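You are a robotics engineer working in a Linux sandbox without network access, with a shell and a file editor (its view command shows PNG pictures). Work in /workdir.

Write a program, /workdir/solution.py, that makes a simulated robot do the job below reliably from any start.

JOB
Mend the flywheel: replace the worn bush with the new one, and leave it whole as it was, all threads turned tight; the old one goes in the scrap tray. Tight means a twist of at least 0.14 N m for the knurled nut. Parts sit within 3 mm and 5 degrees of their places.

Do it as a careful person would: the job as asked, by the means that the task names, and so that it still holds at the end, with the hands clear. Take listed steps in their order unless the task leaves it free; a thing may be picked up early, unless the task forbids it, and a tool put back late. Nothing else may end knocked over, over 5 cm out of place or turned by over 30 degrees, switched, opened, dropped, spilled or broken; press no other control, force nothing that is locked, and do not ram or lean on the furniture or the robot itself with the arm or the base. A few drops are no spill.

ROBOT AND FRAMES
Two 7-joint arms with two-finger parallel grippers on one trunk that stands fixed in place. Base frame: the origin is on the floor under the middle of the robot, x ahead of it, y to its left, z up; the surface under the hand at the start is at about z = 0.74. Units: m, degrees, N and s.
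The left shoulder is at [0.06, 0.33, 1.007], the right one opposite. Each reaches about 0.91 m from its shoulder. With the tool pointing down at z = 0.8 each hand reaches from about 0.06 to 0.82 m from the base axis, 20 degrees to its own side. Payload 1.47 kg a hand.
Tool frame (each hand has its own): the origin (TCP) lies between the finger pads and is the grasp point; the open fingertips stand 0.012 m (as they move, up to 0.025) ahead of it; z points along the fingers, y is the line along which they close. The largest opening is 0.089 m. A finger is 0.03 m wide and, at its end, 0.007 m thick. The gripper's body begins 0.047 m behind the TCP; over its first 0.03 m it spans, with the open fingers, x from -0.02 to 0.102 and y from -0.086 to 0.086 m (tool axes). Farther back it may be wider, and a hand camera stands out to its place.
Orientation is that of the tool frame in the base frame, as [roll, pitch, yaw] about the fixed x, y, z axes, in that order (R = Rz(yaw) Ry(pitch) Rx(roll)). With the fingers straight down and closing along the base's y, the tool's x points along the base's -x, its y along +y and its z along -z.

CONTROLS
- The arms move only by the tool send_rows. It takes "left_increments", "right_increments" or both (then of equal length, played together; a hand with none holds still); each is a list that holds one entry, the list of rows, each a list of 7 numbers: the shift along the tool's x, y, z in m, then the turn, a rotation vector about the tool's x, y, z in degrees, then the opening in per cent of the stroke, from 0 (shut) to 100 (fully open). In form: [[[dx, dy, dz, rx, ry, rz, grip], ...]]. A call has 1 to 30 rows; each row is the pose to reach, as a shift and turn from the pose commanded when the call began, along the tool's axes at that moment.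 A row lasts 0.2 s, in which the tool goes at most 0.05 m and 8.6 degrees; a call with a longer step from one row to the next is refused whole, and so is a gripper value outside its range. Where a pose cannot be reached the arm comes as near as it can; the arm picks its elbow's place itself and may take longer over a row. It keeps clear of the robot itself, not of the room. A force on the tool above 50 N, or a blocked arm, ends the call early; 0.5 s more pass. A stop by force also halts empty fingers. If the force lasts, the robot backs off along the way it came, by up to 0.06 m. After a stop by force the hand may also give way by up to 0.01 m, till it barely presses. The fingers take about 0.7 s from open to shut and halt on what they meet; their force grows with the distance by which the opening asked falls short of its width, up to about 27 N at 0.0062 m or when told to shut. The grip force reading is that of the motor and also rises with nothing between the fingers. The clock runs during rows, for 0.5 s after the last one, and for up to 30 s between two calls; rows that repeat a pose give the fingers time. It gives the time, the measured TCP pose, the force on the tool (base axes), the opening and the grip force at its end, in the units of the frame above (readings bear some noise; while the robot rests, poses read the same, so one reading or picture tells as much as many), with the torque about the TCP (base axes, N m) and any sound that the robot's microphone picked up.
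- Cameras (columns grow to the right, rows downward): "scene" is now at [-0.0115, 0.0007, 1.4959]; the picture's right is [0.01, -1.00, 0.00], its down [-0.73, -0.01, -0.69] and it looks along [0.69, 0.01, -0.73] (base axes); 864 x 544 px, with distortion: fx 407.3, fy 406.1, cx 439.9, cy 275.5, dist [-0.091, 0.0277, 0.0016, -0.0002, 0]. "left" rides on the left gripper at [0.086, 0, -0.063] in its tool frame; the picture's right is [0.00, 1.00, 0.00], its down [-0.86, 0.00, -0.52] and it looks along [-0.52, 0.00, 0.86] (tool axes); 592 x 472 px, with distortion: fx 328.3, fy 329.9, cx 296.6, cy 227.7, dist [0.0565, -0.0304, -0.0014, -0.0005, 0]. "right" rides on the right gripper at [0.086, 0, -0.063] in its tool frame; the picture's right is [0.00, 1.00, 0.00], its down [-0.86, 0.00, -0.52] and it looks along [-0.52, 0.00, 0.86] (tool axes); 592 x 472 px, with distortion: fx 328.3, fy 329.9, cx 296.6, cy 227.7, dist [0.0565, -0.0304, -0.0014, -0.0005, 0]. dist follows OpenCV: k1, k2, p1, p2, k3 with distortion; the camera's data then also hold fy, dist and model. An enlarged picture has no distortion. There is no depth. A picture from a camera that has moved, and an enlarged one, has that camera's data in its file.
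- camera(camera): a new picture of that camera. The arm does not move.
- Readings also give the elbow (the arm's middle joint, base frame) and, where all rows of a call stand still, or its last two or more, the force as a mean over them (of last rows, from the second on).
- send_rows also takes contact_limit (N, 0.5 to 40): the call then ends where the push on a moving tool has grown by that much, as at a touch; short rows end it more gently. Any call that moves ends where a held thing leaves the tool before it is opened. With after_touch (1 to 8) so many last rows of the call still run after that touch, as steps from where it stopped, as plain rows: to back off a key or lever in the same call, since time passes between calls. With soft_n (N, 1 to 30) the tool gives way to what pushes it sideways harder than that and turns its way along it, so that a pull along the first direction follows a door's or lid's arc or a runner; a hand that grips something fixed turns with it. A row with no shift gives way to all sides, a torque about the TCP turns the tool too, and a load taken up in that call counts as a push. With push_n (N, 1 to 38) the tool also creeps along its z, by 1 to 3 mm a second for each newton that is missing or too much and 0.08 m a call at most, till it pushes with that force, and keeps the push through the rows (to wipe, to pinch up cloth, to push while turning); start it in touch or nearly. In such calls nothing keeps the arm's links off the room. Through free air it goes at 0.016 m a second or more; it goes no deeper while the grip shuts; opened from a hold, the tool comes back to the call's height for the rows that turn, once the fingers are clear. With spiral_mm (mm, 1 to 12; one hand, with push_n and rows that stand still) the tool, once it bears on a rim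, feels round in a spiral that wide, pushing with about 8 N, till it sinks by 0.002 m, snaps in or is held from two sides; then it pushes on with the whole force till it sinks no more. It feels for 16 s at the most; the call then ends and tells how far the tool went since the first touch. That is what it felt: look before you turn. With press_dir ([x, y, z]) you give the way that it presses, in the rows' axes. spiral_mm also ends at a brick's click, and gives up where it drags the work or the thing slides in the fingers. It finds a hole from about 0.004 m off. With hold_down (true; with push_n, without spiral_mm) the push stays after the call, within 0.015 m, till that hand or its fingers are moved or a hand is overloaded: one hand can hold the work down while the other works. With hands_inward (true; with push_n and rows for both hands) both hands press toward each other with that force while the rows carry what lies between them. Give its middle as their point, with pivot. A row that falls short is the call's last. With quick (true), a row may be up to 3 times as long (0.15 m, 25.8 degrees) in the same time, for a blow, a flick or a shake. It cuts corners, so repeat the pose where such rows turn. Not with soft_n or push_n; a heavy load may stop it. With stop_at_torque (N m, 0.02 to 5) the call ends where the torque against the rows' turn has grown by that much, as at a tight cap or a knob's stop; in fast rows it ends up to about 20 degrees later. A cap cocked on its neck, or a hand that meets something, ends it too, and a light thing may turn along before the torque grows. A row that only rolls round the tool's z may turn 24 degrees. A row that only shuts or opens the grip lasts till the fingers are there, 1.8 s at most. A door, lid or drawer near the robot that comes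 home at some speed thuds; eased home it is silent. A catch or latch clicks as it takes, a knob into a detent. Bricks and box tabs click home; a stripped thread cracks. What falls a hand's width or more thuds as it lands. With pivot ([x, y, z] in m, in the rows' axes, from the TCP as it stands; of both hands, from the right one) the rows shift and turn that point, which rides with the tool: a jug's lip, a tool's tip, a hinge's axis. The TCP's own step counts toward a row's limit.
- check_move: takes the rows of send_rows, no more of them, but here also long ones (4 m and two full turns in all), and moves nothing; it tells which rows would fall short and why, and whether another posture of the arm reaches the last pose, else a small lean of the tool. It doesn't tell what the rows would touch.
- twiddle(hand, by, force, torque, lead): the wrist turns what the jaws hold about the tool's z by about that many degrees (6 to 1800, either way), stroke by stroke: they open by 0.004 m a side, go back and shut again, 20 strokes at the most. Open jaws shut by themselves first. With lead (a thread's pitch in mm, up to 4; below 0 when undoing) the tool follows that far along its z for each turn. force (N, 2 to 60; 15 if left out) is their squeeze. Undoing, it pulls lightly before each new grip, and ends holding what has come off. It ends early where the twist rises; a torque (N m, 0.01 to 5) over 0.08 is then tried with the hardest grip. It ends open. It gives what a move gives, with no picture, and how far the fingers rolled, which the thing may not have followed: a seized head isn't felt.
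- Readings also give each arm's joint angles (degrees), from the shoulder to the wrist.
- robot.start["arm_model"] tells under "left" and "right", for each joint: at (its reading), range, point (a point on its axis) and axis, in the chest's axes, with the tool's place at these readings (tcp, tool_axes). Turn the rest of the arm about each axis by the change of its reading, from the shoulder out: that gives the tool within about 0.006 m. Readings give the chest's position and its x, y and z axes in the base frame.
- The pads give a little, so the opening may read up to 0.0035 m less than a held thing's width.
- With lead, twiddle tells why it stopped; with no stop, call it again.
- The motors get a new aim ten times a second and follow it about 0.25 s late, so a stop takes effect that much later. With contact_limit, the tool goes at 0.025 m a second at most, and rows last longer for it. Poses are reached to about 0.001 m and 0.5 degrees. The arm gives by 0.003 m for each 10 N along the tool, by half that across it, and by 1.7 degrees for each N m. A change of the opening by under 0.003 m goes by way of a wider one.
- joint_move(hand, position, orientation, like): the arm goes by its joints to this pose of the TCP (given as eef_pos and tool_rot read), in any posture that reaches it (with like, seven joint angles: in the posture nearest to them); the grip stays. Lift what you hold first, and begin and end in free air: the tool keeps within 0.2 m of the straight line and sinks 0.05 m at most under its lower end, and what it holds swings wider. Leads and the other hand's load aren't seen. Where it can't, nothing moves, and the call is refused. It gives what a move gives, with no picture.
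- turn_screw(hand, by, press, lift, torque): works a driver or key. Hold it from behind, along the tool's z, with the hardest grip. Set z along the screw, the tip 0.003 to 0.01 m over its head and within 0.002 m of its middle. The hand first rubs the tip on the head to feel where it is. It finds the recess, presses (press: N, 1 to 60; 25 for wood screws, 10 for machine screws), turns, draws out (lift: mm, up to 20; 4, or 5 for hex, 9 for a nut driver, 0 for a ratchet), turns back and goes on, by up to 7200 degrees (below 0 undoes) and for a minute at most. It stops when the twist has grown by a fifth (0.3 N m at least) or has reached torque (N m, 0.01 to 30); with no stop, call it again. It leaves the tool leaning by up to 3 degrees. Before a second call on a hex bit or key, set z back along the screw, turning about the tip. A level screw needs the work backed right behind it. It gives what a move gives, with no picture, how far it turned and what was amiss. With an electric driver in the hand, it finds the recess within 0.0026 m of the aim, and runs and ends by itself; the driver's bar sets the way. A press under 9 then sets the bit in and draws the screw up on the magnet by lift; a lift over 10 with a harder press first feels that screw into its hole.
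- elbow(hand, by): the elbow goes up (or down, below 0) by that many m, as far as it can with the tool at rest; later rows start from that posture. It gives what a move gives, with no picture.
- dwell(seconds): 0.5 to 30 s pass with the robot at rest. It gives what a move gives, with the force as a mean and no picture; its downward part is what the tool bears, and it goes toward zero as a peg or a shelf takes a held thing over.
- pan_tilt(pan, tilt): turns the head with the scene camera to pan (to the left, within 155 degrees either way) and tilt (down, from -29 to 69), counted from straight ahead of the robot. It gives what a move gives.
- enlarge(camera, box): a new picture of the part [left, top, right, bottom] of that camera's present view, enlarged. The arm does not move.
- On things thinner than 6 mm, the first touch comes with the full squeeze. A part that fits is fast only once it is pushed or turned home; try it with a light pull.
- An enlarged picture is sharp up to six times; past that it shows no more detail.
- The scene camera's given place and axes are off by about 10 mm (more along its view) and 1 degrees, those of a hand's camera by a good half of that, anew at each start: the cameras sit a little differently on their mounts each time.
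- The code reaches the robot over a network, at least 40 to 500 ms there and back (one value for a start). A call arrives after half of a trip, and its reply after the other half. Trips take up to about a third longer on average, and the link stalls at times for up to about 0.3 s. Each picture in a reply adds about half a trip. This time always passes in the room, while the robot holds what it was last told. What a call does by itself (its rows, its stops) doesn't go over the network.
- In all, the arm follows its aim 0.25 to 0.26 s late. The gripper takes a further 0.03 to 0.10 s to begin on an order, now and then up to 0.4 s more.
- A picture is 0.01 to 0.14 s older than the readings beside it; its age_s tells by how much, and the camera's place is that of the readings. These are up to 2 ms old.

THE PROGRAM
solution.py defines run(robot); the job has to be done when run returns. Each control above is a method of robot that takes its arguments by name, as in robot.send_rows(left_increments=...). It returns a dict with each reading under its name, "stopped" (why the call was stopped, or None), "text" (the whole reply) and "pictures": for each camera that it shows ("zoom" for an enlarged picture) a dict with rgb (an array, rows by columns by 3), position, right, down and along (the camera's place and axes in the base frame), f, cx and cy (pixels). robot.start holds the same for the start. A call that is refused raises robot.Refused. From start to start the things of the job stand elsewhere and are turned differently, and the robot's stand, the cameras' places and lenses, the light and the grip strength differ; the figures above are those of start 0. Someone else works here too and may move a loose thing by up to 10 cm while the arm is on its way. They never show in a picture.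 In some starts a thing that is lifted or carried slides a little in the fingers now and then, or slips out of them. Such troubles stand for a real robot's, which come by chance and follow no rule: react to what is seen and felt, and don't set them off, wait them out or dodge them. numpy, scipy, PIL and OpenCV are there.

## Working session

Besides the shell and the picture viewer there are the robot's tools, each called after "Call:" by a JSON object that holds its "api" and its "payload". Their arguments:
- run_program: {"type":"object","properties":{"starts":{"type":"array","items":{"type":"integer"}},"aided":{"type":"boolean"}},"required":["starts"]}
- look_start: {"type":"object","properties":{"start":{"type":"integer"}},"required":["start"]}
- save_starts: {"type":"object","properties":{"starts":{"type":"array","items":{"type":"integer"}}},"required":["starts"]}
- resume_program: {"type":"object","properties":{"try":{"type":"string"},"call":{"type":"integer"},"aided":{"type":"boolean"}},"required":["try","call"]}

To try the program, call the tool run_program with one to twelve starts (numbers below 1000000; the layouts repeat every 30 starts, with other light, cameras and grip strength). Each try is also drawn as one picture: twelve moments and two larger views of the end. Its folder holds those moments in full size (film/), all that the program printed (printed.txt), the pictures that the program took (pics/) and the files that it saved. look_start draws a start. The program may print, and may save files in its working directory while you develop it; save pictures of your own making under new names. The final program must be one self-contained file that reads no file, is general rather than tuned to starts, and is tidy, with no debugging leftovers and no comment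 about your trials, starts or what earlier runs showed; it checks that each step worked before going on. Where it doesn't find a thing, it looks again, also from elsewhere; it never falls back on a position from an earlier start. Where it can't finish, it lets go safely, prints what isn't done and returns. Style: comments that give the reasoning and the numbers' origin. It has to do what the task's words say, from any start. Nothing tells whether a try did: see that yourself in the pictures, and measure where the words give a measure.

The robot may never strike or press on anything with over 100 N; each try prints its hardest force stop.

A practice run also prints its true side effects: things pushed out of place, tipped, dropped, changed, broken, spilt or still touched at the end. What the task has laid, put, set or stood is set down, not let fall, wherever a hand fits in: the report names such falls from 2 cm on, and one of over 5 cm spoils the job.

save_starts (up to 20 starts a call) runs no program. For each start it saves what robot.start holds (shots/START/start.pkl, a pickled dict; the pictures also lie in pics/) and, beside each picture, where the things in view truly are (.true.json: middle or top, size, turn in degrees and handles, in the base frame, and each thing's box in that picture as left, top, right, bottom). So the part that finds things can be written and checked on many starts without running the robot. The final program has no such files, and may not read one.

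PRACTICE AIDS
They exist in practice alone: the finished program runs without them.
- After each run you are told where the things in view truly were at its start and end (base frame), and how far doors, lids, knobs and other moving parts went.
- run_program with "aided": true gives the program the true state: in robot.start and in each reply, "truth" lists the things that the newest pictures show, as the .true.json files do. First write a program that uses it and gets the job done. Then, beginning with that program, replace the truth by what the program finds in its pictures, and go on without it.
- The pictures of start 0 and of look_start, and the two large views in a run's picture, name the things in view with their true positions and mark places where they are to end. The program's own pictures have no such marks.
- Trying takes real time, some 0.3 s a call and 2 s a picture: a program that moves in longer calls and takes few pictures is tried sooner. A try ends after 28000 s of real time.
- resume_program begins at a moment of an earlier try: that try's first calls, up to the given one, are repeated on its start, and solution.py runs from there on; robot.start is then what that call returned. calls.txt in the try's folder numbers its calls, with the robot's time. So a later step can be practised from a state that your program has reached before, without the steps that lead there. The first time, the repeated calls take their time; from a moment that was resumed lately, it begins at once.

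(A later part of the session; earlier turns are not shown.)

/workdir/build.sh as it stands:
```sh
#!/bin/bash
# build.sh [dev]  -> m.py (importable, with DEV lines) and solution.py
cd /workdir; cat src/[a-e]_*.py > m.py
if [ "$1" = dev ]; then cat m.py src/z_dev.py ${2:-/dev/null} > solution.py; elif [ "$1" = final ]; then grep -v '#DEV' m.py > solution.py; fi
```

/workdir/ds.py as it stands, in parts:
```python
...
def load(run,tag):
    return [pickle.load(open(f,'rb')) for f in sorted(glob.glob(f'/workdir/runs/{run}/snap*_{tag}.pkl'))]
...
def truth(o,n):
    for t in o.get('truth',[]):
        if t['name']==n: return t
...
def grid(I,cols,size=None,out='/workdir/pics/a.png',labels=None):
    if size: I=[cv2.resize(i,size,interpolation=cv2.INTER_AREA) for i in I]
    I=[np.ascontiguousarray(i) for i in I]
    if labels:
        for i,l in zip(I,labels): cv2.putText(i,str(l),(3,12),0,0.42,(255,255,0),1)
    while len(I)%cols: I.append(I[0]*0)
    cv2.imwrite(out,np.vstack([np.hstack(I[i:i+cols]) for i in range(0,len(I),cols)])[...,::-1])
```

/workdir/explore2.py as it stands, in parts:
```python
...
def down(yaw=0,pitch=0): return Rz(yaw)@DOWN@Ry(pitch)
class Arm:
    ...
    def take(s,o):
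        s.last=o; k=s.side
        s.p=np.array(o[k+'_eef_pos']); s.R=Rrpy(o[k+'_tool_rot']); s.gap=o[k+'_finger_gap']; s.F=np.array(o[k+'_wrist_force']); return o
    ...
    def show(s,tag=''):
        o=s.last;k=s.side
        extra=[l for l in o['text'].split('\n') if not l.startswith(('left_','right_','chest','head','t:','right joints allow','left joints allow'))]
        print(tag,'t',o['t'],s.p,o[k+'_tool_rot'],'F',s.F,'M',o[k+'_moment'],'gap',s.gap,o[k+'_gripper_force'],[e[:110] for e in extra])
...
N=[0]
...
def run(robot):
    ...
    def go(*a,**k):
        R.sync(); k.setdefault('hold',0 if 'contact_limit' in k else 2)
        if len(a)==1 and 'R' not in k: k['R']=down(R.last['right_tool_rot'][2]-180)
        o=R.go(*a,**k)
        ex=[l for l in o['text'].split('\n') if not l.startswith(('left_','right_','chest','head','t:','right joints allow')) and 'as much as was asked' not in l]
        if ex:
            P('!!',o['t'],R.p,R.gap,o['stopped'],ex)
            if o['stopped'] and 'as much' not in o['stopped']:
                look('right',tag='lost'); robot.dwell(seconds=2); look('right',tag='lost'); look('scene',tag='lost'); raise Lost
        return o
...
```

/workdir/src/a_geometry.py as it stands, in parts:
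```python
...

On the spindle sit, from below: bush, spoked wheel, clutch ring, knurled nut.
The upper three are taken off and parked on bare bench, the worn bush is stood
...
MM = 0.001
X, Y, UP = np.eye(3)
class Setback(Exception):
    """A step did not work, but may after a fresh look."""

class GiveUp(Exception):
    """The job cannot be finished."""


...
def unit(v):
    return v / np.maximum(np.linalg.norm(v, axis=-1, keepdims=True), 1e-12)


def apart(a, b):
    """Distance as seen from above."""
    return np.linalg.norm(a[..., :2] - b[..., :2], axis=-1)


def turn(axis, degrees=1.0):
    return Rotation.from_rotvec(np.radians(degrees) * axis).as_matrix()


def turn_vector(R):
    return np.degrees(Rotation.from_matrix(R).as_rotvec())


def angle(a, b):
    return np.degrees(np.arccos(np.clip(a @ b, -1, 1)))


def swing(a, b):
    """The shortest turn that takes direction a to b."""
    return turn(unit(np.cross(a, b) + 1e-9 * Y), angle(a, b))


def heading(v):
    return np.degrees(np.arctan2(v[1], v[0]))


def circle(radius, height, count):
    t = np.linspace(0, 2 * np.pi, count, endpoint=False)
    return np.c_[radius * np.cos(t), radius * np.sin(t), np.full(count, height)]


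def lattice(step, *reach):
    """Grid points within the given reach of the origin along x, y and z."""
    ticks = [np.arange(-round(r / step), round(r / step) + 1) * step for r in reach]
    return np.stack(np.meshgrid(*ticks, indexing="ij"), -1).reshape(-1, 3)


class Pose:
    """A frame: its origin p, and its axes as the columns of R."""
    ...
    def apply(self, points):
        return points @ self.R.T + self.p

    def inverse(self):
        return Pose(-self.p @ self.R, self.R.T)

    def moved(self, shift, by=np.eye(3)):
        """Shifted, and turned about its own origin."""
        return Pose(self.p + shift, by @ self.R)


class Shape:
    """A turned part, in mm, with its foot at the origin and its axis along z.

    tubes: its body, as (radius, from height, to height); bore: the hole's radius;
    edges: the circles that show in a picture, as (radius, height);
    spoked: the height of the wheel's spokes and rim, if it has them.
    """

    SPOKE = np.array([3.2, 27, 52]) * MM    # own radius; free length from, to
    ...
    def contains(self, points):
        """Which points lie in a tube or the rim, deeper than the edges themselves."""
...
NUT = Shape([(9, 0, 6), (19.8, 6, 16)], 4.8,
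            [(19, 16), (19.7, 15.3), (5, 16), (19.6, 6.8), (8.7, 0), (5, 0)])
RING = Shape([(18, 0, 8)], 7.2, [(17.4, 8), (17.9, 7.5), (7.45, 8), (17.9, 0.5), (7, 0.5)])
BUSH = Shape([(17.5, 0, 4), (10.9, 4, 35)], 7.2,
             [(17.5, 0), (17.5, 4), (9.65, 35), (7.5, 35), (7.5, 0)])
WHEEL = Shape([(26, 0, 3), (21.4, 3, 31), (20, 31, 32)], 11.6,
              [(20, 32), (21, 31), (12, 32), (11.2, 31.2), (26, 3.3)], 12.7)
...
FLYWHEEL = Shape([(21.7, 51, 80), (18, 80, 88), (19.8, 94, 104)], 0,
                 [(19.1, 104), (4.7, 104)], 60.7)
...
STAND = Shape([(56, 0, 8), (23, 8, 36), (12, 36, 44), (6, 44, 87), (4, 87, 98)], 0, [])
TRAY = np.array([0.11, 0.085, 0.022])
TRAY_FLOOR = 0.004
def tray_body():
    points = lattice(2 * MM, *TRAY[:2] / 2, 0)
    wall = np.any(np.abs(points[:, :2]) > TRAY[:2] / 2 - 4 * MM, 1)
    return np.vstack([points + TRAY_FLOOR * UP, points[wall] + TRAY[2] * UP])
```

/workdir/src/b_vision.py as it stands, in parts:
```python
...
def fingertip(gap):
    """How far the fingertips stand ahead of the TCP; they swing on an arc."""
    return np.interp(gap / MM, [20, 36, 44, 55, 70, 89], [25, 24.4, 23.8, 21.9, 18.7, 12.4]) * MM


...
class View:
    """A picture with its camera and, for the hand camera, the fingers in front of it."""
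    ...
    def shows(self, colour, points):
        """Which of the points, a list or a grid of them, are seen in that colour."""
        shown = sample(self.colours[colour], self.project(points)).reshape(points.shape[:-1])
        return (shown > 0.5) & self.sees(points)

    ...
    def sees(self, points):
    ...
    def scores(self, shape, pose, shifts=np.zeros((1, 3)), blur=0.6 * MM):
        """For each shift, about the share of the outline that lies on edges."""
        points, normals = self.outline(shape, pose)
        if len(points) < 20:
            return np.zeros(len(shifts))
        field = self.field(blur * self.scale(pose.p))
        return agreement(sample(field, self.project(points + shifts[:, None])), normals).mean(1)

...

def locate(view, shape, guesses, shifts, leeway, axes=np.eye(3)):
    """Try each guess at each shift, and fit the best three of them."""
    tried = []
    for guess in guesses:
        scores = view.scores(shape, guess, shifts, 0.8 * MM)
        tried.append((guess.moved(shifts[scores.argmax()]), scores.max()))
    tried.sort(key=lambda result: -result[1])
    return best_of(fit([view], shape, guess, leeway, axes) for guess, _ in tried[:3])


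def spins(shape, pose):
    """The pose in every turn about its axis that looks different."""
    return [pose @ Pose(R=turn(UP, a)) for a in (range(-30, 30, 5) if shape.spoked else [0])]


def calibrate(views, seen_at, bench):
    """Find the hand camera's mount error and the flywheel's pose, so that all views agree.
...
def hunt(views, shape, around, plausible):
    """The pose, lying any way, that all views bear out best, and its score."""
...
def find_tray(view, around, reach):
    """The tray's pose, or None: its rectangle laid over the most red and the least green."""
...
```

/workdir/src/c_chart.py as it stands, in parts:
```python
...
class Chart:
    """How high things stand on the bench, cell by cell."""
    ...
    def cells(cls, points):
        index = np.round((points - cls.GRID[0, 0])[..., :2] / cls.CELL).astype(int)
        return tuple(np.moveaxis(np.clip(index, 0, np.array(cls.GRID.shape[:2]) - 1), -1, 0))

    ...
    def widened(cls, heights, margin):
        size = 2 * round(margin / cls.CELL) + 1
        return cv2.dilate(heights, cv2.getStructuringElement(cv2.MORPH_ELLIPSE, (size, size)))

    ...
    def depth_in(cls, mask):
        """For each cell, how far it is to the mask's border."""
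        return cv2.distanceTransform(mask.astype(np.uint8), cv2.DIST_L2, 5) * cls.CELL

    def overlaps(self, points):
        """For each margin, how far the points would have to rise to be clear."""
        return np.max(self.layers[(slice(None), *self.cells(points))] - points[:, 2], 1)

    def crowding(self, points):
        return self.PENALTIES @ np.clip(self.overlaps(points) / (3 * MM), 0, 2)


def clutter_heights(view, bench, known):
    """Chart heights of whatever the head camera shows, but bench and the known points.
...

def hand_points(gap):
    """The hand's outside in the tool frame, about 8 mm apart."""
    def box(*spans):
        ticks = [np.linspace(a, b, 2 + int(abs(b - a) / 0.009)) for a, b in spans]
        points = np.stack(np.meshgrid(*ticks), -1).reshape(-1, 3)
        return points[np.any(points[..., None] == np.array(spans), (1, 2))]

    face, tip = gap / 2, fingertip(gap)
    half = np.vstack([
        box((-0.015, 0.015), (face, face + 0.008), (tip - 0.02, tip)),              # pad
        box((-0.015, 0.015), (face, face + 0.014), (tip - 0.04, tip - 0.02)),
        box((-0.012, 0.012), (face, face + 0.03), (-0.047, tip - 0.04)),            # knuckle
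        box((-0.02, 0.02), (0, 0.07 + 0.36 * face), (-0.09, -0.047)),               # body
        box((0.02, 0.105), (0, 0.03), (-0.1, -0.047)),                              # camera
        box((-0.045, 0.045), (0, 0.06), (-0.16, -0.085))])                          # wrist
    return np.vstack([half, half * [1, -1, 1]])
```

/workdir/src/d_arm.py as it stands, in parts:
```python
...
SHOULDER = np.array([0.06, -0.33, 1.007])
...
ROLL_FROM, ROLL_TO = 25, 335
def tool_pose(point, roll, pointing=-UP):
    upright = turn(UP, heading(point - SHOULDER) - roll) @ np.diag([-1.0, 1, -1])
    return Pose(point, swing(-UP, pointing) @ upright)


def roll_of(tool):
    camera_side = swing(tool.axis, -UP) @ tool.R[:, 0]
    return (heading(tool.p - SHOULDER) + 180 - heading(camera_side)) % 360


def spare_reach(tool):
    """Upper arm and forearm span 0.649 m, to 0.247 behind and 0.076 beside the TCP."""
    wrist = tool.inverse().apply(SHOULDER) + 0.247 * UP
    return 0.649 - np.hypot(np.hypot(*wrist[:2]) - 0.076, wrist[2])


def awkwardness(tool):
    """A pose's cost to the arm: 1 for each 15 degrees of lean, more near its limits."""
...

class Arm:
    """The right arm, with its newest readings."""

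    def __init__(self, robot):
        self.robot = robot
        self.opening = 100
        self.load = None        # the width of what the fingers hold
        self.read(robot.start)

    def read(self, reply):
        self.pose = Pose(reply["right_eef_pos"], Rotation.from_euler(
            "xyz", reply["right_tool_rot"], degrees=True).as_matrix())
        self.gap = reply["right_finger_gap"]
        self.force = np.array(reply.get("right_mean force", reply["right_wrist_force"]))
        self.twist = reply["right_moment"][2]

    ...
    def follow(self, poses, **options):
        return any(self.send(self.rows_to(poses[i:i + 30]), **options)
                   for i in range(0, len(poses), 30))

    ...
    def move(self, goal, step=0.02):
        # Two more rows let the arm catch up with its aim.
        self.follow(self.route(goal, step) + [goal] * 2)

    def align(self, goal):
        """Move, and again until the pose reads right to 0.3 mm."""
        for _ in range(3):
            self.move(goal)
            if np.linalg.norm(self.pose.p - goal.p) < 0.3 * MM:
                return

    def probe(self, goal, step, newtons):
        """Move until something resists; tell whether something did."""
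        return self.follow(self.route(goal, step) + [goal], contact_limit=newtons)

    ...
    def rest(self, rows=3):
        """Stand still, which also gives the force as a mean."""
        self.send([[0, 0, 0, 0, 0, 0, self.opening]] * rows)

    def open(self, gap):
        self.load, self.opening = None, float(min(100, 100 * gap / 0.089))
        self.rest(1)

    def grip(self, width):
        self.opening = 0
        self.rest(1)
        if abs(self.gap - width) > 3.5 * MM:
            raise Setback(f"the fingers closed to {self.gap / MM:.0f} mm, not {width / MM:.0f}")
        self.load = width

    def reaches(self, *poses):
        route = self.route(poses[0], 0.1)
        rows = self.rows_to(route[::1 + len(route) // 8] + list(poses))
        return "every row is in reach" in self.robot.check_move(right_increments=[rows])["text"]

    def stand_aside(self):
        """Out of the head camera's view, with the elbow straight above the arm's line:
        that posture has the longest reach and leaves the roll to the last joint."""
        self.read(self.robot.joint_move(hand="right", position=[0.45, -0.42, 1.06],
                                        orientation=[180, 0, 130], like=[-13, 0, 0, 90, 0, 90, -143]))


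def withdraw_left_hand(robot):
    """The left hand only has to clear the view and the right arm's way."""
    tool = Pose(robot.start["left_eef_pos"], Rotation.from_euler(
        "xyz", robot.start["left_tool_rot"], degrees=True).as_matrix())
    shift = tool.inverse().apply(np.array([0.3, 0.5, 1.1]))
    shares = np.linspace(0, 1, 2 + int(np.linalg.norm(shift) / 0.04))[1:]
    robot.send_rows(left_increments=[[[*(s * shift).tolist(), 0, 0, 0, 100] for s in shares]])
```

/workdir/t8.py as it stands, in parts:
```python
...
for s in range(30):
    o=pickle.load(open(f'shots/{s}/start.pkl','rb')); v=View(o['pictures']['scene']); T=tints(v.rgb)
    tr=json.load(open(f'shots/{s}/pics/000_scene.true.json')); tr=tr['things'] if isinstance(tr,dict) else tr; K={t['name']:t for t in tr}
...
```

```bash
cd /workdir && cat > src/e_job.py <<'E'


# ----------------------------------------------------------------------- job

PITCH = 1.25 * MM           # an M8 thread
THREAD = 6.7 * MM           # how far above its seat the nut rests on the thread's start
TIGHT = 0.14                # N m, from the task
FIRM = 0.26                 # N m: the nut comes to a hard seat near here
SEEN = 0.5                  # a true outline scores 0.6 to 0.9, a chance one up to 0.4
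UPRIGHT = [9, 9, 0.05, 1, 1, 9]     # leeway of a part whose support is known


class Part:
    """A part of the flywheel, and what is known of it. Given in mm:

    seat: its foot's height over the bench when on the spindle;
    width, level: its diameter where it is gripped, and that place's height on it;
    depth: how far the fingertips can pass that place before they meet something.
    """

    def __init__(self, name, shape, seat, width, level, depth):
        self.name, self.shape = name, shape
        self.seat, self.width, self.level, self.depth = np.array([seat, width, level, depth]) * MM
        self.pose = None        # where it is, or was last
        self.on_spindle = False
        self.seated = False
        self.lost = False       # has to be searched for
        self.covered = False    # can't be seen or gripped till the wheel is off
        self.failed = []        # tool poses at which gripping it went wrong

    def middle(self):
        return self.pose.apply(self.shape.middle)

    def holds(self):
        """Ways to hold it, as (cost, its pose in the tool frame), the plainest first.

        The pads always close on a diameter, but the tool may be pitched about it:
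        to reach farther, or to stand up a part that has fallen over. Near the
        bench a pitched pad can only grip with its lower corner.
        """
        pads = [(0, 0, self.depth), (0.5, 0, 0.009)] + [
            (cost, side * x, depth) for cost, x, depth in ((1, 0.008, 0.007), (2, 0.012, 0.003))
            for side in (-1, 1)]
        holds = [(cost + abs(pitch) / 20,
                  Pose([x, 0, fingertip(self.width) - depth], turn(Y, 180 + pitch)) @ Pose(-self.level * UP))
                 for cost, x, depth in pads for pitch in range(-170, 181, 10)]
        return sorted(holds, key=lambda hold: hold[0])


class Job:
    def __init__(self, robot):
        self.robot, self.arm = robot, Arm(robot)
        self.worn = Part("worn bush", BUSH, 44, 22, 24, 11)
        self.new = Part("new bush", BUSH, 44, 22, 24, 11)
        self.wheel = Part("wheel", WHEEL, 48, 42.5, 24.5, 7.3)
        self.ring = Part("clutch ring", RING, 80, 36, 4, 3)
        self.nut = Part("knurled nut", NUT, 88, 39.6, 11, 7.5)
        self.parts = [self.worn, self.new, self.wheel, self.ring, self.nut]
        self.bench = 0.74       # as the task says, till it has been felt
        self.stand = self.tray = self.ground = None
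        self.held = self.hold = None
        self.mount = self.arm.pose.inverse() @ View(robot.start["pictures"]["right"]).given
        self.mount_error = Pose()
        self.head_error = np.zeros(3)

    # ---- what is where

    def seat_of(self, part):
        return self.stand.moved(part.seat * UP)

    def bodies(self, without=None):
        bodies = [self.stand.apply(STAND.body)]
        if self.tray:
            bodies.append(self.tray.apply(tray_body()))
        return bodies + [part.pose.apply(part.shape.body) for part in self.parts
                         if not part.lost and part not in (without, self.held)]

    def chart(self, without=None):
        return Chart(self.ground, self.bodies(without))

    def scrapped(self):
        """Whether the worn bush is within the tray's walls and down on its floor."""
        if not self.tray or self.worn.lost or self.worn is self.held:
            return False
        body = self.tray.inverse().apply(self.worn.pose.apply(BUSH.body))
        return np.all(np.abs(body[:, :2]) < TRAY[:2] / 2) and body[:, 2].min() < TRAY_FLOOR + 0.004

    def parking_spot(self, part):
        """Bare bench near the spindle, with room for the hand and with a bare way there.

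        It stays within reach, and on the bench, even if the part is shifted.
        """
        taken = self.chart(part).layers[0] > self.bench + MM
        spots, room = Chart.GRID[::4, ::4], Chart.depth_in(~taken)[::4, ::4]
        distance = apart(spots, self.stand.p)
        taken &= apart(Chart.GRID, self.stand.p) > 0.075
        way = self.stand.p + np.linspace(0.3, 1, 8)[:, None, None, None] * (spots - self.stand.p)
        way_room = Chart.depth_in(~taken)[Chart.cells(way)].min(0)
        cost = (distance + 10 * np.maximum(part.shape.radius + 0.14 - distance, 0)
                + 10 * np.maximum(part.shape.radius + 0.06 - room, 0)
                + 2 * np.maximum(part.shape.radius + 0.02 - way_room, 0)
                + 10 * np.maximum(np.abs(apart(spots, SHOULDER) - 0.465) - 0.135, 0))
        return spots[np.unravel_index(cost.argmin(), cost.shape)] + self.bench * UP

    # ---- looking

    def hand_view(self, picture):
        view = View(picture, self.mount_error, gap=self.arm.gap)
        view.tool = view.given @ self.mount.inverse()
        return view

    def glance(self):
        return self.hand_view(self.robot.camera(camera="right")["pictures"]["right"])

    def look_at(self, point, roll, distance):
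        """A picture with the TCP that far above the point, leaning out if it is far away."""
        outward = unit((point - SHOULDER) * [1, 1, 0])
        for lean in np.arange(0, 1.3, 0.1):
            pointing = unit(lean * outward - UP)
            tool = tool_pose(point - distance * pointing, roll, pointing)
            if spare_reach(tool.moved(0.03 * UP)) > 0.008:
                self.travel(tool)
                return self.glance()
        raise Setback("the place is beyond the arm's reach")

    def overview(self, sideways=0.0):
        """An enlarged head picture of the bench that the right arm can reach."""
        self.arm.stand_aside()
        self.robot.pan_tilt(pan=heading([0.6, sideways - 0.04]), tilt=53)
        picture = self.robot.enlarge(camera="scene", box=[216, 136, 648, 408])["pictures"]["zoom"]
        view = View(picture)
        view.camera = view.given.moved(self.head_error)
        return view

    def flywheel_sightings(self, view):
        """The likeliest places of the flywheel in a head picture.

        The leaflet shows wheels too, but only the real one has green round it.
        """
        places = Chart.GRID[::2, ::2].reshape(-1, 3) + self.bench * UP
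        places = places[view.sees(places) & (apart(places, SHOULDER) < 0.78)]
        places = places[~view.shows("green", places[None] + 0.08 * UP)[0]]
        places = places[view.shows("green", places[:, None] + circle(0.08, 0.06, 24)).mean(1) > 0.3]
        tiles = np.round(places / 0.08) @ [1, 100, 0]
        found = []
        for tile in np.unique(tiles):
            here = places[tiles == tile]
            centre = Pose(here.mean(0))
            found.append(locate(view, FLYWHEEL, spins(FLYWHEEL, centre), here - centre.p, UPRIGHT, 2.5 * MM))
        found.sort(key=lambda result: -result[1])
        self.note("sightings", [(r.p.round(3), round(q, 2)) for r, q in found[:3]])  #DEV
        return [Pose(pose.p, turn(UP, heading(pose.R[:, 0]))) for pose, score in found[:3] if score > 0.25]

    def find_flywheel(self):
        for sideways in (0, -0.2, 0.2):
            view = self.overview(sideways)
            for sighting in self.flywheel_sightings(view):
                self.place_stand(sighting, view)
                try:
                    stand = self.measure_flywheel()
                except Setback:
                    continue
                self.head_error = stand.p - sighting.p
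                view.camera = view.given.moved(self.head_error)
                self.place_stand(stand, view)
                return
        raise GiveUp("the flywheel was not found")

    def place_stand(self, stand, view):
        self.stand, self.bench, self.ground = stand, stand.p[2], None
        for part in self.parts:
            part.pose = self.seat_of(part)
            part.lost = part is self.new
            part.on_spindle = part.seated = not part.lost
        self.survey(view)

    def measure_flywheel(self):
        """Look from all round and from two heights, and feel the nut's top."""
        views, seen_at = [], []
        stand, reach = self.stand, 0.045
        for roll, distance in ((30, 0.09), (120, 0.07), (210, 0.07), (210, 0.02), (120, 0.02), (30, 0.02)):
            view = self.look_at(stand.apply(FLYWHEEL.height * UP), roll, distance)
            guess, _ = locate(view, FLYWHEEL, spins(FLYWHEEL, stand)[4:9], lattice(2.5 * MM, reach, reach, 0.02),
                              [9, 9, 9, 0.05, 0.05, 9], 1.5 * MM)
            pose, score = locate(view, FLYWHEEL, [guess], lattice(MM, 0.004, 0.004, 0.006), [9, 9, 9, 1, 1, 2])
            self.note("cal view", roll, (pose.p * 1000).round(1), round(score, 2))  #DEV
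            if score < SEEN - 0.1:
                raise Setback("this is not the flywheel")
            views.append(view)
            seen_at.append(pose)
            stand = Pose([*np.mean([seen.p for seen in seen_at], 0)[:2], self.bench], guess.R)
            reach = 0.025
        # Views from straight above can't tell a lower bench from a higher camera.
        self.arm.open(0.01)
        top = tool_pose(stand.apply((FLYWHEEL.height + fingertip(0.01)) * UP), 30)
        self.arm.move(top.moved(0.012 * UP))
        if not self.arm.probe(top.moved(-0.02 * UP), MM, 3):
            raise Setback("the nut was not felt")
        bench = self.arm.pose.p[2] - fingertip(0.01) - FLYWHEEL.height
        self.note("felt", bench, self.arm.force)  #DEV
        self.arm.move(self.arm.pose.moved(0.015 * UP))
        self.mount_error, stand = calibrate(views, seen_at, bench)
        self.note("calibrated", calibrate.x.round(2), stand.p, [round(view.scores(FLYWHEEL, stand)[0], 2) for view in views])  #DEV
        if np.mean([view.scores(FLYWHEEL, stand)[0] for view in views]) < SEEN:
            self.mount_error = Pose()
            raise Setback("the views of the flywheel do not agree")
        return stand

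    def survey(self, view):
        """Chart the bench from a head picture; give the places where something new shows."""
        self.tray = find_tray(view, self.stand.p, 0.42)
        if self.new.lost:
            # Other kits farther along the bench have brass parts too.
            brass = view.shows("brass", Chart.GRID + (self.bench + 0.015) * UP)
            for place in self.blobs(brass, self.stand.p):
                pose, score = locate(view, BUSH, [Pose(place)], lattice(1.5 * MM, 0.02, 0.02, 0), UPRIGHT)
                self.note("brass", pose.p.round(3), round(score, 2))  #DEV
                if score > SEEN and apart(place, self.stand.p) < 0.42:
                    self.new.pose, self.new.lost = Pose(pose.p), False
                    break
        before = self.ground
        self.ground = clutter_heights(view, self.bench, np.vstack(self.bodies()))
        if before is not None:
            return (self.ground > self.bench + MM) & (Chart.widened(before, 0.005) < self.bench + MM)

    def blobs(self, mask, near):
        """The middles of a chart mask's patches of 1.5 square cm or more, the nearest first."""
        _, labels, stats, _ = cv2.connectedComponentsWithStats(mask.astype(np.uint8))
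        large = np.flatnonzero(stats[:, cv2.CC_STAT_AREA] * Chart.CELL ** 2 > 1.5e-4)
        places = [Chart.GRID[labels == label].mean(0) + self.bench * UP for label in large if label]
        return sorted(places, key=lambda place: apart(place, near))

    def confirm(self, part):
        """Correct a loose part's pose from a new picture; give how far off it was."""
        pose, score = locate(self.glance(), part.shape, spins(part.shape, part.pose),
                             lattice(1.5 * MM, 0.024, 0.024, 0), UPRIGHT)
        self.note("confirm", part, pose, score)  #DEV
        if score < SEEN:
            raise Setback("it is not where it was expected")
        shift = apart(pose.p, part.pose.p)
        part.pose = levelled(pose)
        return shift

    def check_hold(self):
        """See how the part sits between the pads, where it can slide and swivel."""
        part = self.held
        view = self.hand_view(self.robot.enlarge(camera="right", box=[148, 180, 444, 416])["pictures"]["zoom"])
        expected, gripped = view.tool @ self.hold, Pose(part.level * UP)
        guesses = [(expected @ gripped).moved(0, turn(view.tool.R[:, 1], tilt)) @ gripped.inverse()
                   for tilt in range(-20, 21, 4)]
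        pose, score = locate(view, part.shape, guesses, lattice(MM, 0.012, 0, 0.009) @ view.tool.R.T,
                             [9, 0.5, 9, 0.3, 9, 2], axes=view.tool.R)
        self.note("hold", part, pose, score, "slid", ((pose.p - expected.p) @ view.tool.R * 1000).round(1))  #DEV
        if score < SEEN - 0.1:
            raise Setback("it sits awry in the fingers")
        self.hold = view.tool.inverse() @ pose

    def search(self, part):
        """Look for a lost part: where it was last, where the bench has changed, on the stand."""
        last = part.middle()
        if self.search_near(part, last):
            return True
        changed = self.survey(self.overview())
        if not part.lost:
            return True
        places = self.blobs(changed, last)[:5] + [self.stand.p] + ([self.tray.p] if self.tray else [])
        return any(self.search_near(part, place, (75, 165, 300)) for place in places)

    def search_near(self, part, place, rolls=(30, 120, 230)):
        """Find a part, however it lies, from three sides."""
        others = [other.pose.apply(other.shape.body) for other in self.parts
                  if other is not part and not other.lost]
        others = np.vstack(others + [self.stand.apply(STAND.body)])

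        def plausible(pose):
            overlap = part.shape.contains(pose.inverse().apply(others)).sum()
            brass = np.mean([view.shows("brass", pose.apply(part.shape.body[None, ::10])) for view in views])
            return (pose.apply(part.shape.body)[:, 2].min() > self.bench - 0.005
                    and overlap < 0.15 * len(part.shape.body) and (brass > 0.25) == (part is self.new))

        around = np.r_[place[:2], self.bench + (0.05 if apart(place, self.stand.p) < 0.1 else 0.02)]
        self.arm.open(0.089)
        try:
            views = [self.look_at(around, roll, 0.13) for roll in rolls]
        except Setback:
            return False
        pose, score = hunt(views, part.shape, around, plausible)
        self.note("hunt", part, pose, score)  #DEV
        if score < SEEN:
            return False
        if part is self.ring and pose.axis[2] < 0:
            pose = pose @ Pose(RING.height * UP, turn(X, 180))      # its faces are alike
        part.pose, part.lost = levelled(pose), False
        part.on_spindle = apart(part.middle(), self.stand.p) < 0.008 and angle(pose.axis, UP) < 40
        self.ground[apart(Chart.GRID, part.middle()) < part.shape.radius + 0.035] = self.bench
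        return True

    # ---- moving

    def travel(self, goal):
        """Go to the goal, or to above it, 1 cm clear of all and otherwise low.

        What slips then has not far to fall. Yet all stays above a bush's height,
        in case one has been moved unseen.
        """
        arm, chart, points = self.arm, self.chart(), hand_points(self.arm.gap)
        if self.held:
            points = np.vstack([points, self.hold.apply(self.held.shape.body[::5])])
        route = [arm.pose] + arm.route(goal, 0.022)
        heights = np.array([
            pose.p[2] + max(0, chart.overlaps(pose.apply(points))[2] + 0.01,
                            self.bench + BUSH.height + 0.008 - pose.apply(points)[:, 2].min())
            for pose in route])
        end = Pose([*goal.p[:2], heights[-1]], goal.R)
        # One hump, which begins a row early and ends a row late, with even slopes.
        heights = np.minimum(np.maximum.accumulate(heights), np.maximum.accumulate(heights[::-1])[::-1])
        rows_apart = np.abs(np.subtract.outer(*[np.arange(len(route))] * 2))
        heights = np.max(heights - 0.02 * np.maximum(rows_apart - 1, 0), 1)
        way = [Pose([*pose.p[:2], height], pose.R) for pose, height in zip(route, heights)]
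        arm.follow(upright_steps(arm.pose, way[0]) + way[1:] + upright_steps(way[-1], end) + [end] * 2)

    def rise(self, height):
        self.arm.move(self.arm.pose.moved(max(height, 0.01) * UP), 0.008)

    def placings(self, part, hold, spot, chart):
        """Tool poses, with costs, that set a part so held down on a spot.

        A part let down within 30 degrees of upright rights itself. One that is
        upside down has to be laid on its side first, and gripped anew.
        """
        found, points = [], hand_points(part.width + 0.016)
        for cost, tilt in ((0, 0), (3, 15), (3, -15), (5, 30), (5, -30), (20, 90), (20, -90)):
            if tilt and (part is self.wheel or any(best < cost for best, _ in found)):
                break
            tipped = Pose(R=turn(hold.R[1], tilt))
            lowest = tipped.apply(part.shape.body)[:, 2].min()
            tool = tipped.moved(-np.r_[tipped.apply(part.shape.middle)[:2], lowest]) @ hold.inverse()
            found += rated([Pose(spot, turn(UP, a)) @ tool for a in range(0, 360, 15)], points, chart, cost)
        return found

    def choose(self, options):
        """The cheapest of (cost, tool pose, ...) that hits nothing and is truly in reach."""
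        for cost, tool, *rest in sorted(options, key=lambda option: option[0])[:12]:
            self.note("option", round(cost, 1), "roll", round(roll_of(tool)), "lean", round(angle(tool.axis, -UP)), "spare", round(spare_reach(tool), 3))  #DEV
            if cost < 50 and self.arm.reaches(tool.moved(0.05 * UP), tool):
                return (tool, *rest)
        raise NoRoom("the hand can't get there")

    def plan_grip(self, part, spot):
        """The tool pose and opening to grip a part with, so that it can be set down on the spot."""
        chart, options = self.chart(part), []
        for cost, hold in part.holds():
            if any(best < cost for best, _, _ in options):
                break
            tools = [part.pose @ Pose(R=turn(UP, a)) @ hold.inverse() for a in range(0, 360, 15)]
            tools = [tool for tool in tools if not any(
                np.linalg.norm(turn_vector(tool.R @ bad.R.T)) < 25 and apart(tool.p, bad.p) < 0.01
                for bad in part.failed)]
            grips = [(grip_cost, tool, part.width + play) for extra, play in ((0, 0.022), (1, 0.009))
                     for grip_cost, tool in rated(tools, hand_points(part.width + play), chart, cost + extra)]
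            if grips:
                later = min([c for c, _ in self.placings(part, hold, spot, chart)], default=np.inf)
                options += [(grip_cost + later, tool, gap) for grip_cost, tool, gap in grips]
        return self.choose(options)

    # ---- handling the parts

    def pick_up(self, part, spot):
        arm = self.arm
        if part is self.nut and part.on_spindle and part.pose.axis[2] > 0.99:
            self.unscrew()
        else:
            # A loose part has to be seen to stay put under the waiting hand.
            for _ in range(5):
                tool, gap = self.plan_grip(part, spot)
                arm.open(gap)
                # In the plane of the pads, so that they pass the part by.
                above = tool.moved(0.05 * unit(UP - tool.R[2, 1] * tool.R[:, 1]))
                self.travel(above)
                if part.on_spindle:
                    break
                before = part.middle()
                if self.confirm(part) < 0.003:
                    tool = tool.moved(part.middle() - before)
                    break
            else:
                raise Setback("it does not keep still")
            part.failed.append(tool)
            near = tool.moved(0.1 * (above.p - tool.p))
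            if arm.probe(near, 0.004, 8) or (arm.probe(tool, 0.0015, 5) and arm.pose.p[2] > tool.p[2] + 0.002):
                raise Setback("the fingers met something")
            arm.grip(part.width)
            part.failed.pop()
        self.held, self.hold = part, arm.pose.inverse() @ part.pose
        self.hold.p[1] -= self.hold.apply(part.level * UP)[1]       # the pads centre it
        clear = self.bench + STAND.height + 0.015 if apart(part.middle(), self.stand.p) < part.shape.radius else 0
        part.on_spindle = part.seated = False
        lift = max(0.02, clear - part.pose.apply(part.shape.body)[:, 2].min())
        # The wheel, the heaviest part, weighs 6.5 N.
        if arm.probe(arm.pose.moved(lift * UP), 0.005, 20):
            raise Setback("it is caught on something")

    def release(self):
        part, arm = self.held, self.arm
        part.pose, self.held = arm.pose @ self.hold, None
        arm.open(part.width + 0.016)
        self.rise(0.055)

    def set_down(self, spot):
        """Lower the held part till it bears, and let go; False if it meets something first."""
        part, arm = self.held, self.arm
        tool, = self.choose(self.placings(part, self.hold, spot, self.chart()))
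        self.travel(tool.moved(0.03 * UP))
        if arm.probe(tool.moved(0.01 * UP), 0.004, 4):
            self.rise(0.02)
            return False
        if not arm.probe(tool.moved(-0.012 * UP), 0.0012, 6 if part is self.wheel else 3):
            raise Setback("nothing bore it")
        self.note("down", (arm.pose.p - tool.p).round(4), arm.force)  #DEV
        self.release()
        part.pose = Pose([*part.middle()[:2], spot[2]], swing(part.pose.axis, UP) @ part.pose.R)
        self.confirm(part)
        return True

    def park(self, part):
        if not self.held:
            self.pick_up(part, self.parking_spot(part))
        for _ in range(3):
            spot = self.parking_spot(part)
            if self.set_down(spot):
                return
            self.ground[apart(Chart.GRID, spot) < part.shape.radius + 0.02] = self.bench + BUSH.height
        raise GiveUp("there is no bare bench to park on")

    def scrap(self, part):
        if not any(self.survey(self.overview(sideways)) is not None and self.tray for sideways in (0, 0.2, -0.2)):
            raise GiveUp("the scrap tray was not found")
        self.pick_up(part, self.tray.apply(TRAY_FLOOR * UP))
        for _ in range(5):
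            # The tray is loose: it has to be seen to stay put under the bush.
            tool, = self.choose(self.placings(part, self.hold, self.tray.apply(TRAY_FLOOR * UP), self.chart()))
            self.travel(tool.moved(-0.09 * tool.axis))
            before, tray = self.tray, find_tray(self.glance(), self.tray.p, 0.2)
            self.note("tray", before.p, tray and tray.p, find_tray.share)  #DEV
            if not tray:
                raise Setback("the tray is not where it was")
            self.tray = tray
            if apart(tray.p, before.p) < 0.012 and self.set_down(tray.apply(TRAY_FLOOR * UP)):
                self.tray = find_tray(self.glance(), tray.p, 0.2) or tray
                return
        raise Setback("it found no rest in the tray")

    def fit_on(self, part):
        arm, seat = self.arm, self.seat_of(part)
        if part is self.nut:
            seat = seat.moved(THREAD * UP)
        self.pick_up(part, self.parking_spot(part))
        clear = (self.bench + STAND.height + 0.006 - seat.p[2]) * UP
        for attempt in range(3):
            if attempt:
                self.rise(clear[2] + 0.005 + seat.p[2] - (arm.pose @ self.hold).p[2])
            # Only the bush is long enough to go on with the tool leaning.
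            if angle(self.hold.axis, -UP) > (25 if part is self.new else 6):
                return self.park(part)
            # The six spokes look the same every 60 degrees.
            tools = [seat @ Pose(R=turn(UP, a)) @ self.hold.inverse()
                     for a in range(0, 360, 60 if part is self.wheel else 10)]
            tool, = self.choose(rated(tools, hand_points(part.width + 0.016), self.chart()))
            seat = tool @ self.hold
            self.travel(tool.moved(clear))
            self.check_hold()
            if angle(self.hold.axis, -UP) > (25 if part is self.new else 6):
                return self.park(part)
            tool = seat @ self.hold.inverse()
            arm.align(tool.moved(clear))
            if self.slide_on(tool):
                break
        else:
            raise Setback("it would not go down the spindle")
        if part is self.nut:
            self.screw_down()
        self.release()
        part.on_spindle = True
        self.check_seat(part)

    def slide_on(self, tool):
        """Lower the held part down the spindle, giving way where it rubs; tell if it got home."""
        arm = self.arm
        arm.rest(4)
        tare, aim = arm.force, tool
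        for _ in range(6):
            arm.probe(aim.moved(-0.003 * UP), 0.002, 8 if self.held is self.wheel else 5)
            arm.rest(4)
            self.note("slide", ((arm.pose.p - tool.p) * 1000).round(1), arm.force - tare)  #DEV
            if arm.pose.p[2] < tool.p[2] + 1.5 * MM:
                return True
            rub = (arm.force - tare) * [1, 1, 0]
            if np.linalg.norm(rub) < 1.5:
                return False
            aim = aim.moved(0.6 * MM * unit(rub))
            arm.move(Pose([*aim.p[:2], arm.pose.p[2] + 0.003], aim.R))
        return False

    def check_seat(self, part):
        """The task's measure: within 3 mm and 5 degrees of its place."""
        seat = self.seat_of(part)
        pose, score = locate(self.glance(), part.shape, [seat], lattice(MM, MM, MM, 0.02), [0.2, 0.2, 9, 5, 5, 5])
        self.note("seat", part, pose, score, ((pose.p - seat.p) * 1000).round(1), turn_vector(pose.R @ seat.R.T).round(1))  #DEV
        if (score < SEEN - 0.1 or np.linalg.norm(pose.p - seat.p) > 3 * MM or angle(pose.axis, UP) > 5
                or part is self.wheel and angle(pose.R[:, 0], seat.R[:, 0]) > 4):
            raise Setback("it is not seen in its seat")
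        part.pose, part.seated = seat, True

    # ---- the nut

    def regrip_nut(self, roll):
        """Let go of the nut, wind the wrist to that roll, and grip again."""
        arm, nut = self.arm, self.nut
        arm.open(nut.width + 0.016)
        arm.roll(roll - roll_of(arm.pose))
        tool = tool_pose(nut.pose.p + (nut.level - nut.depth + fingertip(nut.width)) * UP, roll)
        arm.move(tool, 0.006)
        arm.grip(nut.width)

    def turn_nut(self, degrees, **options):
        """Turn it clockwise, following the thread; tell whether the twist ended that."""
        arm, start = self.arm, roll_of(self.arm.pose)
        stopped = arm.roll(degrees, PITCH * degrees / 360, **options)
        self.nut.pose = self.nut.pose.moved(-PITCH * (roll_of(arm.pose) - start) / 360 * UP)
        self.note("turned", round(roll_of(arm.pose) - start), stopped, arm.twist, arm.force, round((self.nut.pose.p[2] - self.seat_of(self.nut).p[2]) * 1000, 2))  #DEV
        return stopped

    def unscrew(self):
        """Undo the nut stroke by stroke, till it follows a light pull."""
        arm, nut = self.arm, self.nut
        nut.pose, nut.seated = Pose([*self.stand.p[:2], nut.pose.p[2]]), False
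        self.travel(tool_pose(nut.pose.p + 0.055 * UP, ROLL_TO))
        for _ in range(14):     # the thread is about eight strokes long
            self.regrip_nut(ROLL_TO)
            self.turn_nut(ROLL_FROM - ROLL_TO)
            start = arm.pose
            if not arm.probe(start.moved(0.005 * UP), MM, 4):
                nut.pose = nut.pose.moved(arm.pose.p - start.p)
                return
            arm.move(start)
        raise GiveUp("the nut does not come off")

    def screw_down(self):
        """Run the nut down its thread, and tighten it in small steps by the wrist's torque."""
        arm, nut = self.arm, self.nut
        seat = self.seat_of(nut)
        nut.pose = seat.moved(THREAD * UP)
        for _ in range(12):
            near = nut.pose.p[2] - seat.p[2] < 2 * MM
            if self.turn_nut(ROLL_TO - roll_of(arm.pose), step=8 if near else 24, stop_at_torque=TIGHT):
                break
            nut.pose.p[2] = max(nut.pose.p[2], seat.p[2])
            self.regrip_nut(ROLL_FROM)
        else:
            raise Setback("the thread does not take")
        # That stop comes late and springs back, so it proves nothing.
        self.regrip_nut(120)
        for _ in range(30):
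            self.turn_nut(3)
            twist = self.mean_twist()
            self.note("twist", twist)  #DEV
            if twist > FIRM:
                break
        else:
            raise Setback("it does not get tight")
        self.hold = arm.pose.inverse() @ seat

    def mean_twist(self):
        """One reading is good to 0.03 N m, so four are averaged where it matters."""
        readings = [self.arm.twist]
        while len(readings) < 4 and np.mean(readings) > TIGHT:
            self.arm.rest(1)
            readings.append(self.arm.twist)
        return np.mean(readings)

    # ---- the order of work

    def next_step(self):
        """What to do next, and with which part, as things stand; None when all is done."""
        wanted = self.parts[1:]
        stack = [part for part in self.parts if part.on_spindle]
        strays = [part for part in self.parts if not (part.on_spindle or part.covered or part.lost)
                  and apart(part.middle(), self.stand.p) < WHEEL.radius + (0 if part.shape is BUSH else 0.04)]
        if strays:
            return self.park, strays[-1]
        if stack and (stack != wanted[:len(stack)] or not stack[-1].seated
                      or any(part.covered for part in self.parts)):
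            return self.scrap if stack[-1] is self.worn else self.park, stack[-1]
        if not self.scrapped():
            return self.scrap, self.worn
        if stack != wanted:
            return self.fit_on, wanted[len(stack)]
        return None

    def recover(self, part):
        """After a setback: get the hand empty and clear, and doubt where the part is."""
        arm = self.arm
        if self.held and arm.load:
            pose = arm.pose @ self.hold
            if apart(pose.p, self.stand.p) > part.shape.radius or pose.p[2] > self.bench + STAND.height:
                self.rise(0.01)
                return self.park(part)
        if self.held:
            part.pose, self.held = arm.pose @ self.hold, None
        part.lost, part.on_spindle, part.seated = True, False, False
        arm.open(max(arm.gap, part.width + 0.016))
        self.rise(0.06)

    def mend(self):
        withdraw_left_hand(self.robot)
        self.find_flywheel()
        for _ in range(30):     # eight steps, if nothing goes wrong
            for part in self.parts:
                part.covered &= self.wheel.on_spindle
                if part.lost and not part.covered and not self.search(part):
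                    if not self.wheel.on_spindle:
                        raise GiveUp(f"the {part.name} was not found")
                    part.covered = True
            step = self.next_step()
            if not step:
                return self.arm.stand_aside()
            action, part = step
            self.note("STEP", action.__name__, part.name)  #DEV
            try:
                action(part)
            except Setback as setback:
                print(f"{part.name}: {setback}")
                self.recover(part)
        raise GiveUp("too many setbacks")


def run(robot):
    job = Job(robot)
    try:
        job.mend()
    except (GiveUp, Setback, robot.Refused) as reason:
        raise  #DEV
        print("Not finished:", reason)
E
python - <<'E'
s=open('src/a_geometry.py').read()
s=s.replace('''class GiveUp(''','''class NoRoom(Setback):
    """The hand can't get to a place."""


class GiveUp(''').replace('''class Shape:''','''def levelled(pose):
    """A part seen within 3 degrees of upright is upright."""
    return pose.moved(0, swing(pose.axis, UP)) if angle(pose.axis, UP) < 3 else pose


def upright_steps(start, end):
    """Rows of 2 cm at most, straight up or down."""
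    rise = end.p[2] - start.p[2]
    return [start.moved(h * UP) for h in np.linspace(0, rise, 2 + int(abs(rise) / 0.02))[1:]]


class Shape:''')
open('src/a_geometry.py','w').write(s)
s=open('src/b_vision.py').read()
s=s.replace("def locate(view, shape, guesses, shifts, leeway, axes=np.eye(3)):","def locate(view, shape, guesses, shifts, leeway, blur=0.8 * MM, axes=np.eye(3)):").replace("view.scores(shape, guess, shifts, 0.8 * MM)","view.scores(shape, guess, shifts, blur)")
open('src/b_vision.py','w').write(s)
s=open('src/c_chart.py').read()
s=s.replace("def hand_points(gap):","@functools.lru_cache\ndef hand_points(gap):")
open('src/c_chart.py','w').write(s)
s=open('src/d_arm.py').read()
s=s.replace('''class Arm:''','''def rated(tools, points, chart, extra=0):
    """(cost, pose) for those tool poses that the arm can take."""
    costs = [awkwardness(tool) for tool in tools]
    return [(extra + cost + chart.crowding(tool.apply(points)), tool)
            for cost, tool in zip(costs, tools) if cost < np.inf]


class Arm:''')
open('src/d_arm.py','w').write(s)
E
cat > src/z_dev.py <<'E'


# ======================= DEV WRAPPER (never in the final program) =======================
import pickle, time, traceback, builtins
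np.set_printoptions(precision=4, suppress=True, linewidth=200, legacy='1.25') if int(np.__version__[0]) > 1 else np.set_printoptions(precision=4, suppress=True, linewidth=200)
NAMES = {'wheel': 'spoked wheel'}
class Spy:
    def __init__(s, robot):
        s.r = robot; s.start = robot.start; s.Refused = robot.Refused; s.n = 0; s.t = 0; s.truth = {}; s.log = open('log.txt', 'w'); s.hook = None
    def say(s, *a): builtins.print(f'[{s.n} {s.t}]', *a, file=s.log); s.log.flush()
    def __getattr__(s, name):
        def call(**k):
            if s.hook: k = s.hook(name, k) or k
            try: o = getattr(s.r, name)(**k)
            except s.Refused as e: s.say('REFUSED', name, str(e)[:300]); raise
            s.n += 1; s.t = o.get('t', s.t); s.last = o
            if o.get('pictures'):
                pickle.dump(o, open(f'snap{s.n:03d}.pkl', 'wb')); s.truth = {t['name']: t for t in o.get('truth', [])}
            ex = [l[:200] for l in o['text'].split('\n') if l and not l.startswith(('left_', 'right_', 'chest', 'head', 't:', 'right joints allow', 'left joints allow')) and 'as much as was asked' not in l and 'every row is in reach' not in l]
            if ex and name not in ('camera', 'enlarge', 'pan_tilt'): s.say('  !!', name, ex)
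            return o
        return call
def _note(self, *a):
    a = list(a)
    if len(a) > 2 and isinstance(a[1], Part) and a[2] is not None:
        part, pose = a[1:3]; t = self.robot.truth.get(NAMES.get(part.name, part.name)); m = pose.apply(part.shape.middle)
        a[1:4] = [part.name, m.round(4), 'tilt %.1f' % angle(pose.axis, UP), 'q %.2f' % a[3]] + (['ERR', ((m - t['centre']) * 1000).round(1), 'true tilt', t['tilt']] if t else [])
    elif len(a) > 1 and isinstance(a[1], Part): a[1] = a[1].name
    self.robot.say(*a)
Job.note = _note
EXTRA = None
def run(robot):
    global print
    spy = Spy(robot); job = Job(spy); t0 = time.process_time()
    def print(*a): builtins.print(*a); spy.say('PRINT', *a)
    try:
        if EXTRA: EXTRA(job)
        else: job.mend()
        spy.say('DONE cpu', round(time.process_time() - t0))
    except BaseException as e:
        spy.say('FAIL', traceback.format_exc()); builtins.print('FAIL', repr(e))
E
./build.sh dev; cat > t11.py <<'E'
from tc import *
import time
class R: pass
I=[]
for run in RUNS[2:14]:
    o=load(run,'surveyz')[0]; r=R(); r.start=pickle.load(open('shots/0/start.pkl','rb')); Job.note=lambda s,*a:print('  ',*a); j=Job(r); v=View(pic(o)); t=time.time()
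    S=j.flywheel_sightings(v); j.place_stand(S[0],v); w=np.array(truth(o,'spoked wheel')['centre']); d=(w-S[0].p)*[1,1,0]
    print(run,round(time.time()-t,1),d*1000,round(heading(S[0].R[:,0])),'tray',round(find_tray.share,2),[((p.p+d-truth(o,n)['centre'])[:2]*1000) for p,n in((j.tray,'scrap tray'),(j.new.pose,'new bush')) if truth(o,n)])
    for p in (j.nut,j.ring,j.wheel): p.pose=Pose(j.parking_spot(p))
    h=j.chart().layers[0]-0.74; I.append(cv2.applyColorMap((np.sqrt(h.clip(0)/0.3)*255).clip(0,255).astype(np.uint8),cv2.COLORMAP_TURBO)[::-1,::-1,::-1])
grid(I,4,(470,362))
E
OMP_NUM_THREADS=1 python t11.py | cut -c1-220
```

```text
   sightings [(array([ 0.67, -0.04,  0.74]), np.float64(0.75)), (array([ 0.67, -0.04,  0.74]), np.float64(0.36)), (array([ 0.74, -0.05,  0.74]), np.float64(0.34))]
   brass [0.56 0.12 0.74] 0.84
016_start12 2.4 [  0.92 -18.01   0.  ] -30 tray 0.91 [array([ 1.85, -2.42])]
   sightings [(array([ 0.67, -0.1 ,  0.74]), np.float64(0.73)), (array([ 0.72, -0.2 ,  0.74]), np.float64(0.31)), (array([ 0.76, -0.1 ,  0.74]), np.float64(0.26))]
   brass [0.53 0.03 0.74] 0.85
016_start15 3.2 [-2.17  1.53  0.  ] -29 tray 0.92 [array([-0.27, -4.07])]
   sightings [(array([ 0.6 , -0.14,  0.74]), np.float64(0.69)), (array([ 0.6 , -0.15,  0.74]), np.float64(0.36)), (array([ 0.7 , -0.08,  0.74]), np.float64(0.35))]
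   brass [ 0.51 -0.04  0.74] 0.86
016_start19 3.2 [ 14.83 -10.45   0.  ] -26 tray 0.89 [array([-0.6 , -7.39])]
   sightings [(array([ 0.7 , -0.17,  0.74]), np.float64(0.7)), (array([ 0.78, -0.3 ,  0.74]), np.float64(0.32)), (array([0.53, 0.28, 0.74]), np.float64(0.29))]
   brass [ 0.68 -0.08  0.74] 0.8
016_start23 2.8 [12.44 17.54  0.  ] -30 tray 0.88 [array([-0.88, -0.84])]
   sightings [(array([ 0.68, -0.13,  0.74]), np.float64(0.71)), (array([ 0.68, -0.13,  0.74]), np.float64(0.68)), (array([ 0.76, -0.12,  0.74]), np.float64(0.29))]
   brass [ 0.69 -0.01  0.74] 0.79
016_start26 2.8 [-11.69  22.93   0.  ] -31 tray 0.92 [array([-1.8 ,  2.56])]
   sightings [(array([ 0.67, -0.2 ,  0.74]), np.float64(0.68)), (array([ 0.68, -0.21,  0.74]), np.float64(0.6)), (array([ 0.74, -0.24,  0.74]), np.float64(0.35))]
   brass [ 0.55 -0.23  0.74] 0.83
016_start4 3.3 [-6.72 -3.41  0.  ] 30 tray 0.89 [array([-3.29,  0.58])]
   sightings [(array([ 0.65, -0.2 ,  0.74]), np.float64(0.73)), (array([ 0.65, -0.2 ,  0.74]), np.float64(0.4)), (array([ 0.75, -0.32,  0.74]), np.float64(0.3))]
   brass [ 0.49 -0.21  0.74] 0.85
017_start16 3.4 [-31.21  -3.64   0.  ] -30 tray 0.89 [array([-7.02, -0.69])]
   sightings [(array([ 0.61, -0.18,  0.74]), np.float64(0.75)), (array([0.46, 0.32, 0.74]), np.float64(0.43)), (array([0.44, 0.33, 0.74]), np.float64(0.36))]
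   brass [ 0.53 -0.17  0.74] 0.85
017_start22 3.2 [ 1.65 32.49  0.  ] -31 tray 0.88 [array([-0.23,  1.12])]
   sightings [(array([ 0.59, -0.21,  0.74]), np.float64(0.7)), (array([0.46, 0.09, 0.74]), np.float64(0.31)), (array([ 0.57, -0.16,  0.74]), np.float64(0.29))]
   brass [ 0.61 -0.1   0.74] 0.86
017_start25 3.6 [26.35  4.33  0.  ] -30 tray 0.87 [array([-2.79, -2.03])]
   sightings [(array([ 0.68, -0.16,  0.74]), np.float64(0.73)), (array([ 0.68, -0.16,  0.74]), np.float64(0.38)), (array([ 0.75, -0.05,  0.74]), np.float64(0.28))]
   brass [ 0.66 -0.06  0.74] 0.81
017_start27 3.4 [-7.99 10.5   0.  ] -30 tray 0.86 [array([-0.82,  0.41])]
   sightings [(array([ 0.61, -0.11,  0.74]), np.float64(0.69)), (array([0.73, 0.02, 0.74]), np.float64(0.33)), (array([ 0.71, -0.12,  0.74]), np.float64(0.31))]
   brass [ 0.52 -0.1   0.74] 0.83
017_start3 3.5 [8.57 7.3  0.  ] 30 tray 0.87 [array([1.06, 0.45])]
   sightings [(array([ 0.6 , -0.1 ,  0.74]), np.float64(0.69)), (array([ 0.6 , -0.11,  0.74]), np.float64(0.44)), (array([0.71, 0.03, 0.74]), np.float64(0.32))]
   brass [0.65 0.01 0.74] 0.85
017_start31 3.5 [21.34 -1.15  0.  ] -27 tray 0.88 [array([-1.59, -7.33])]
```

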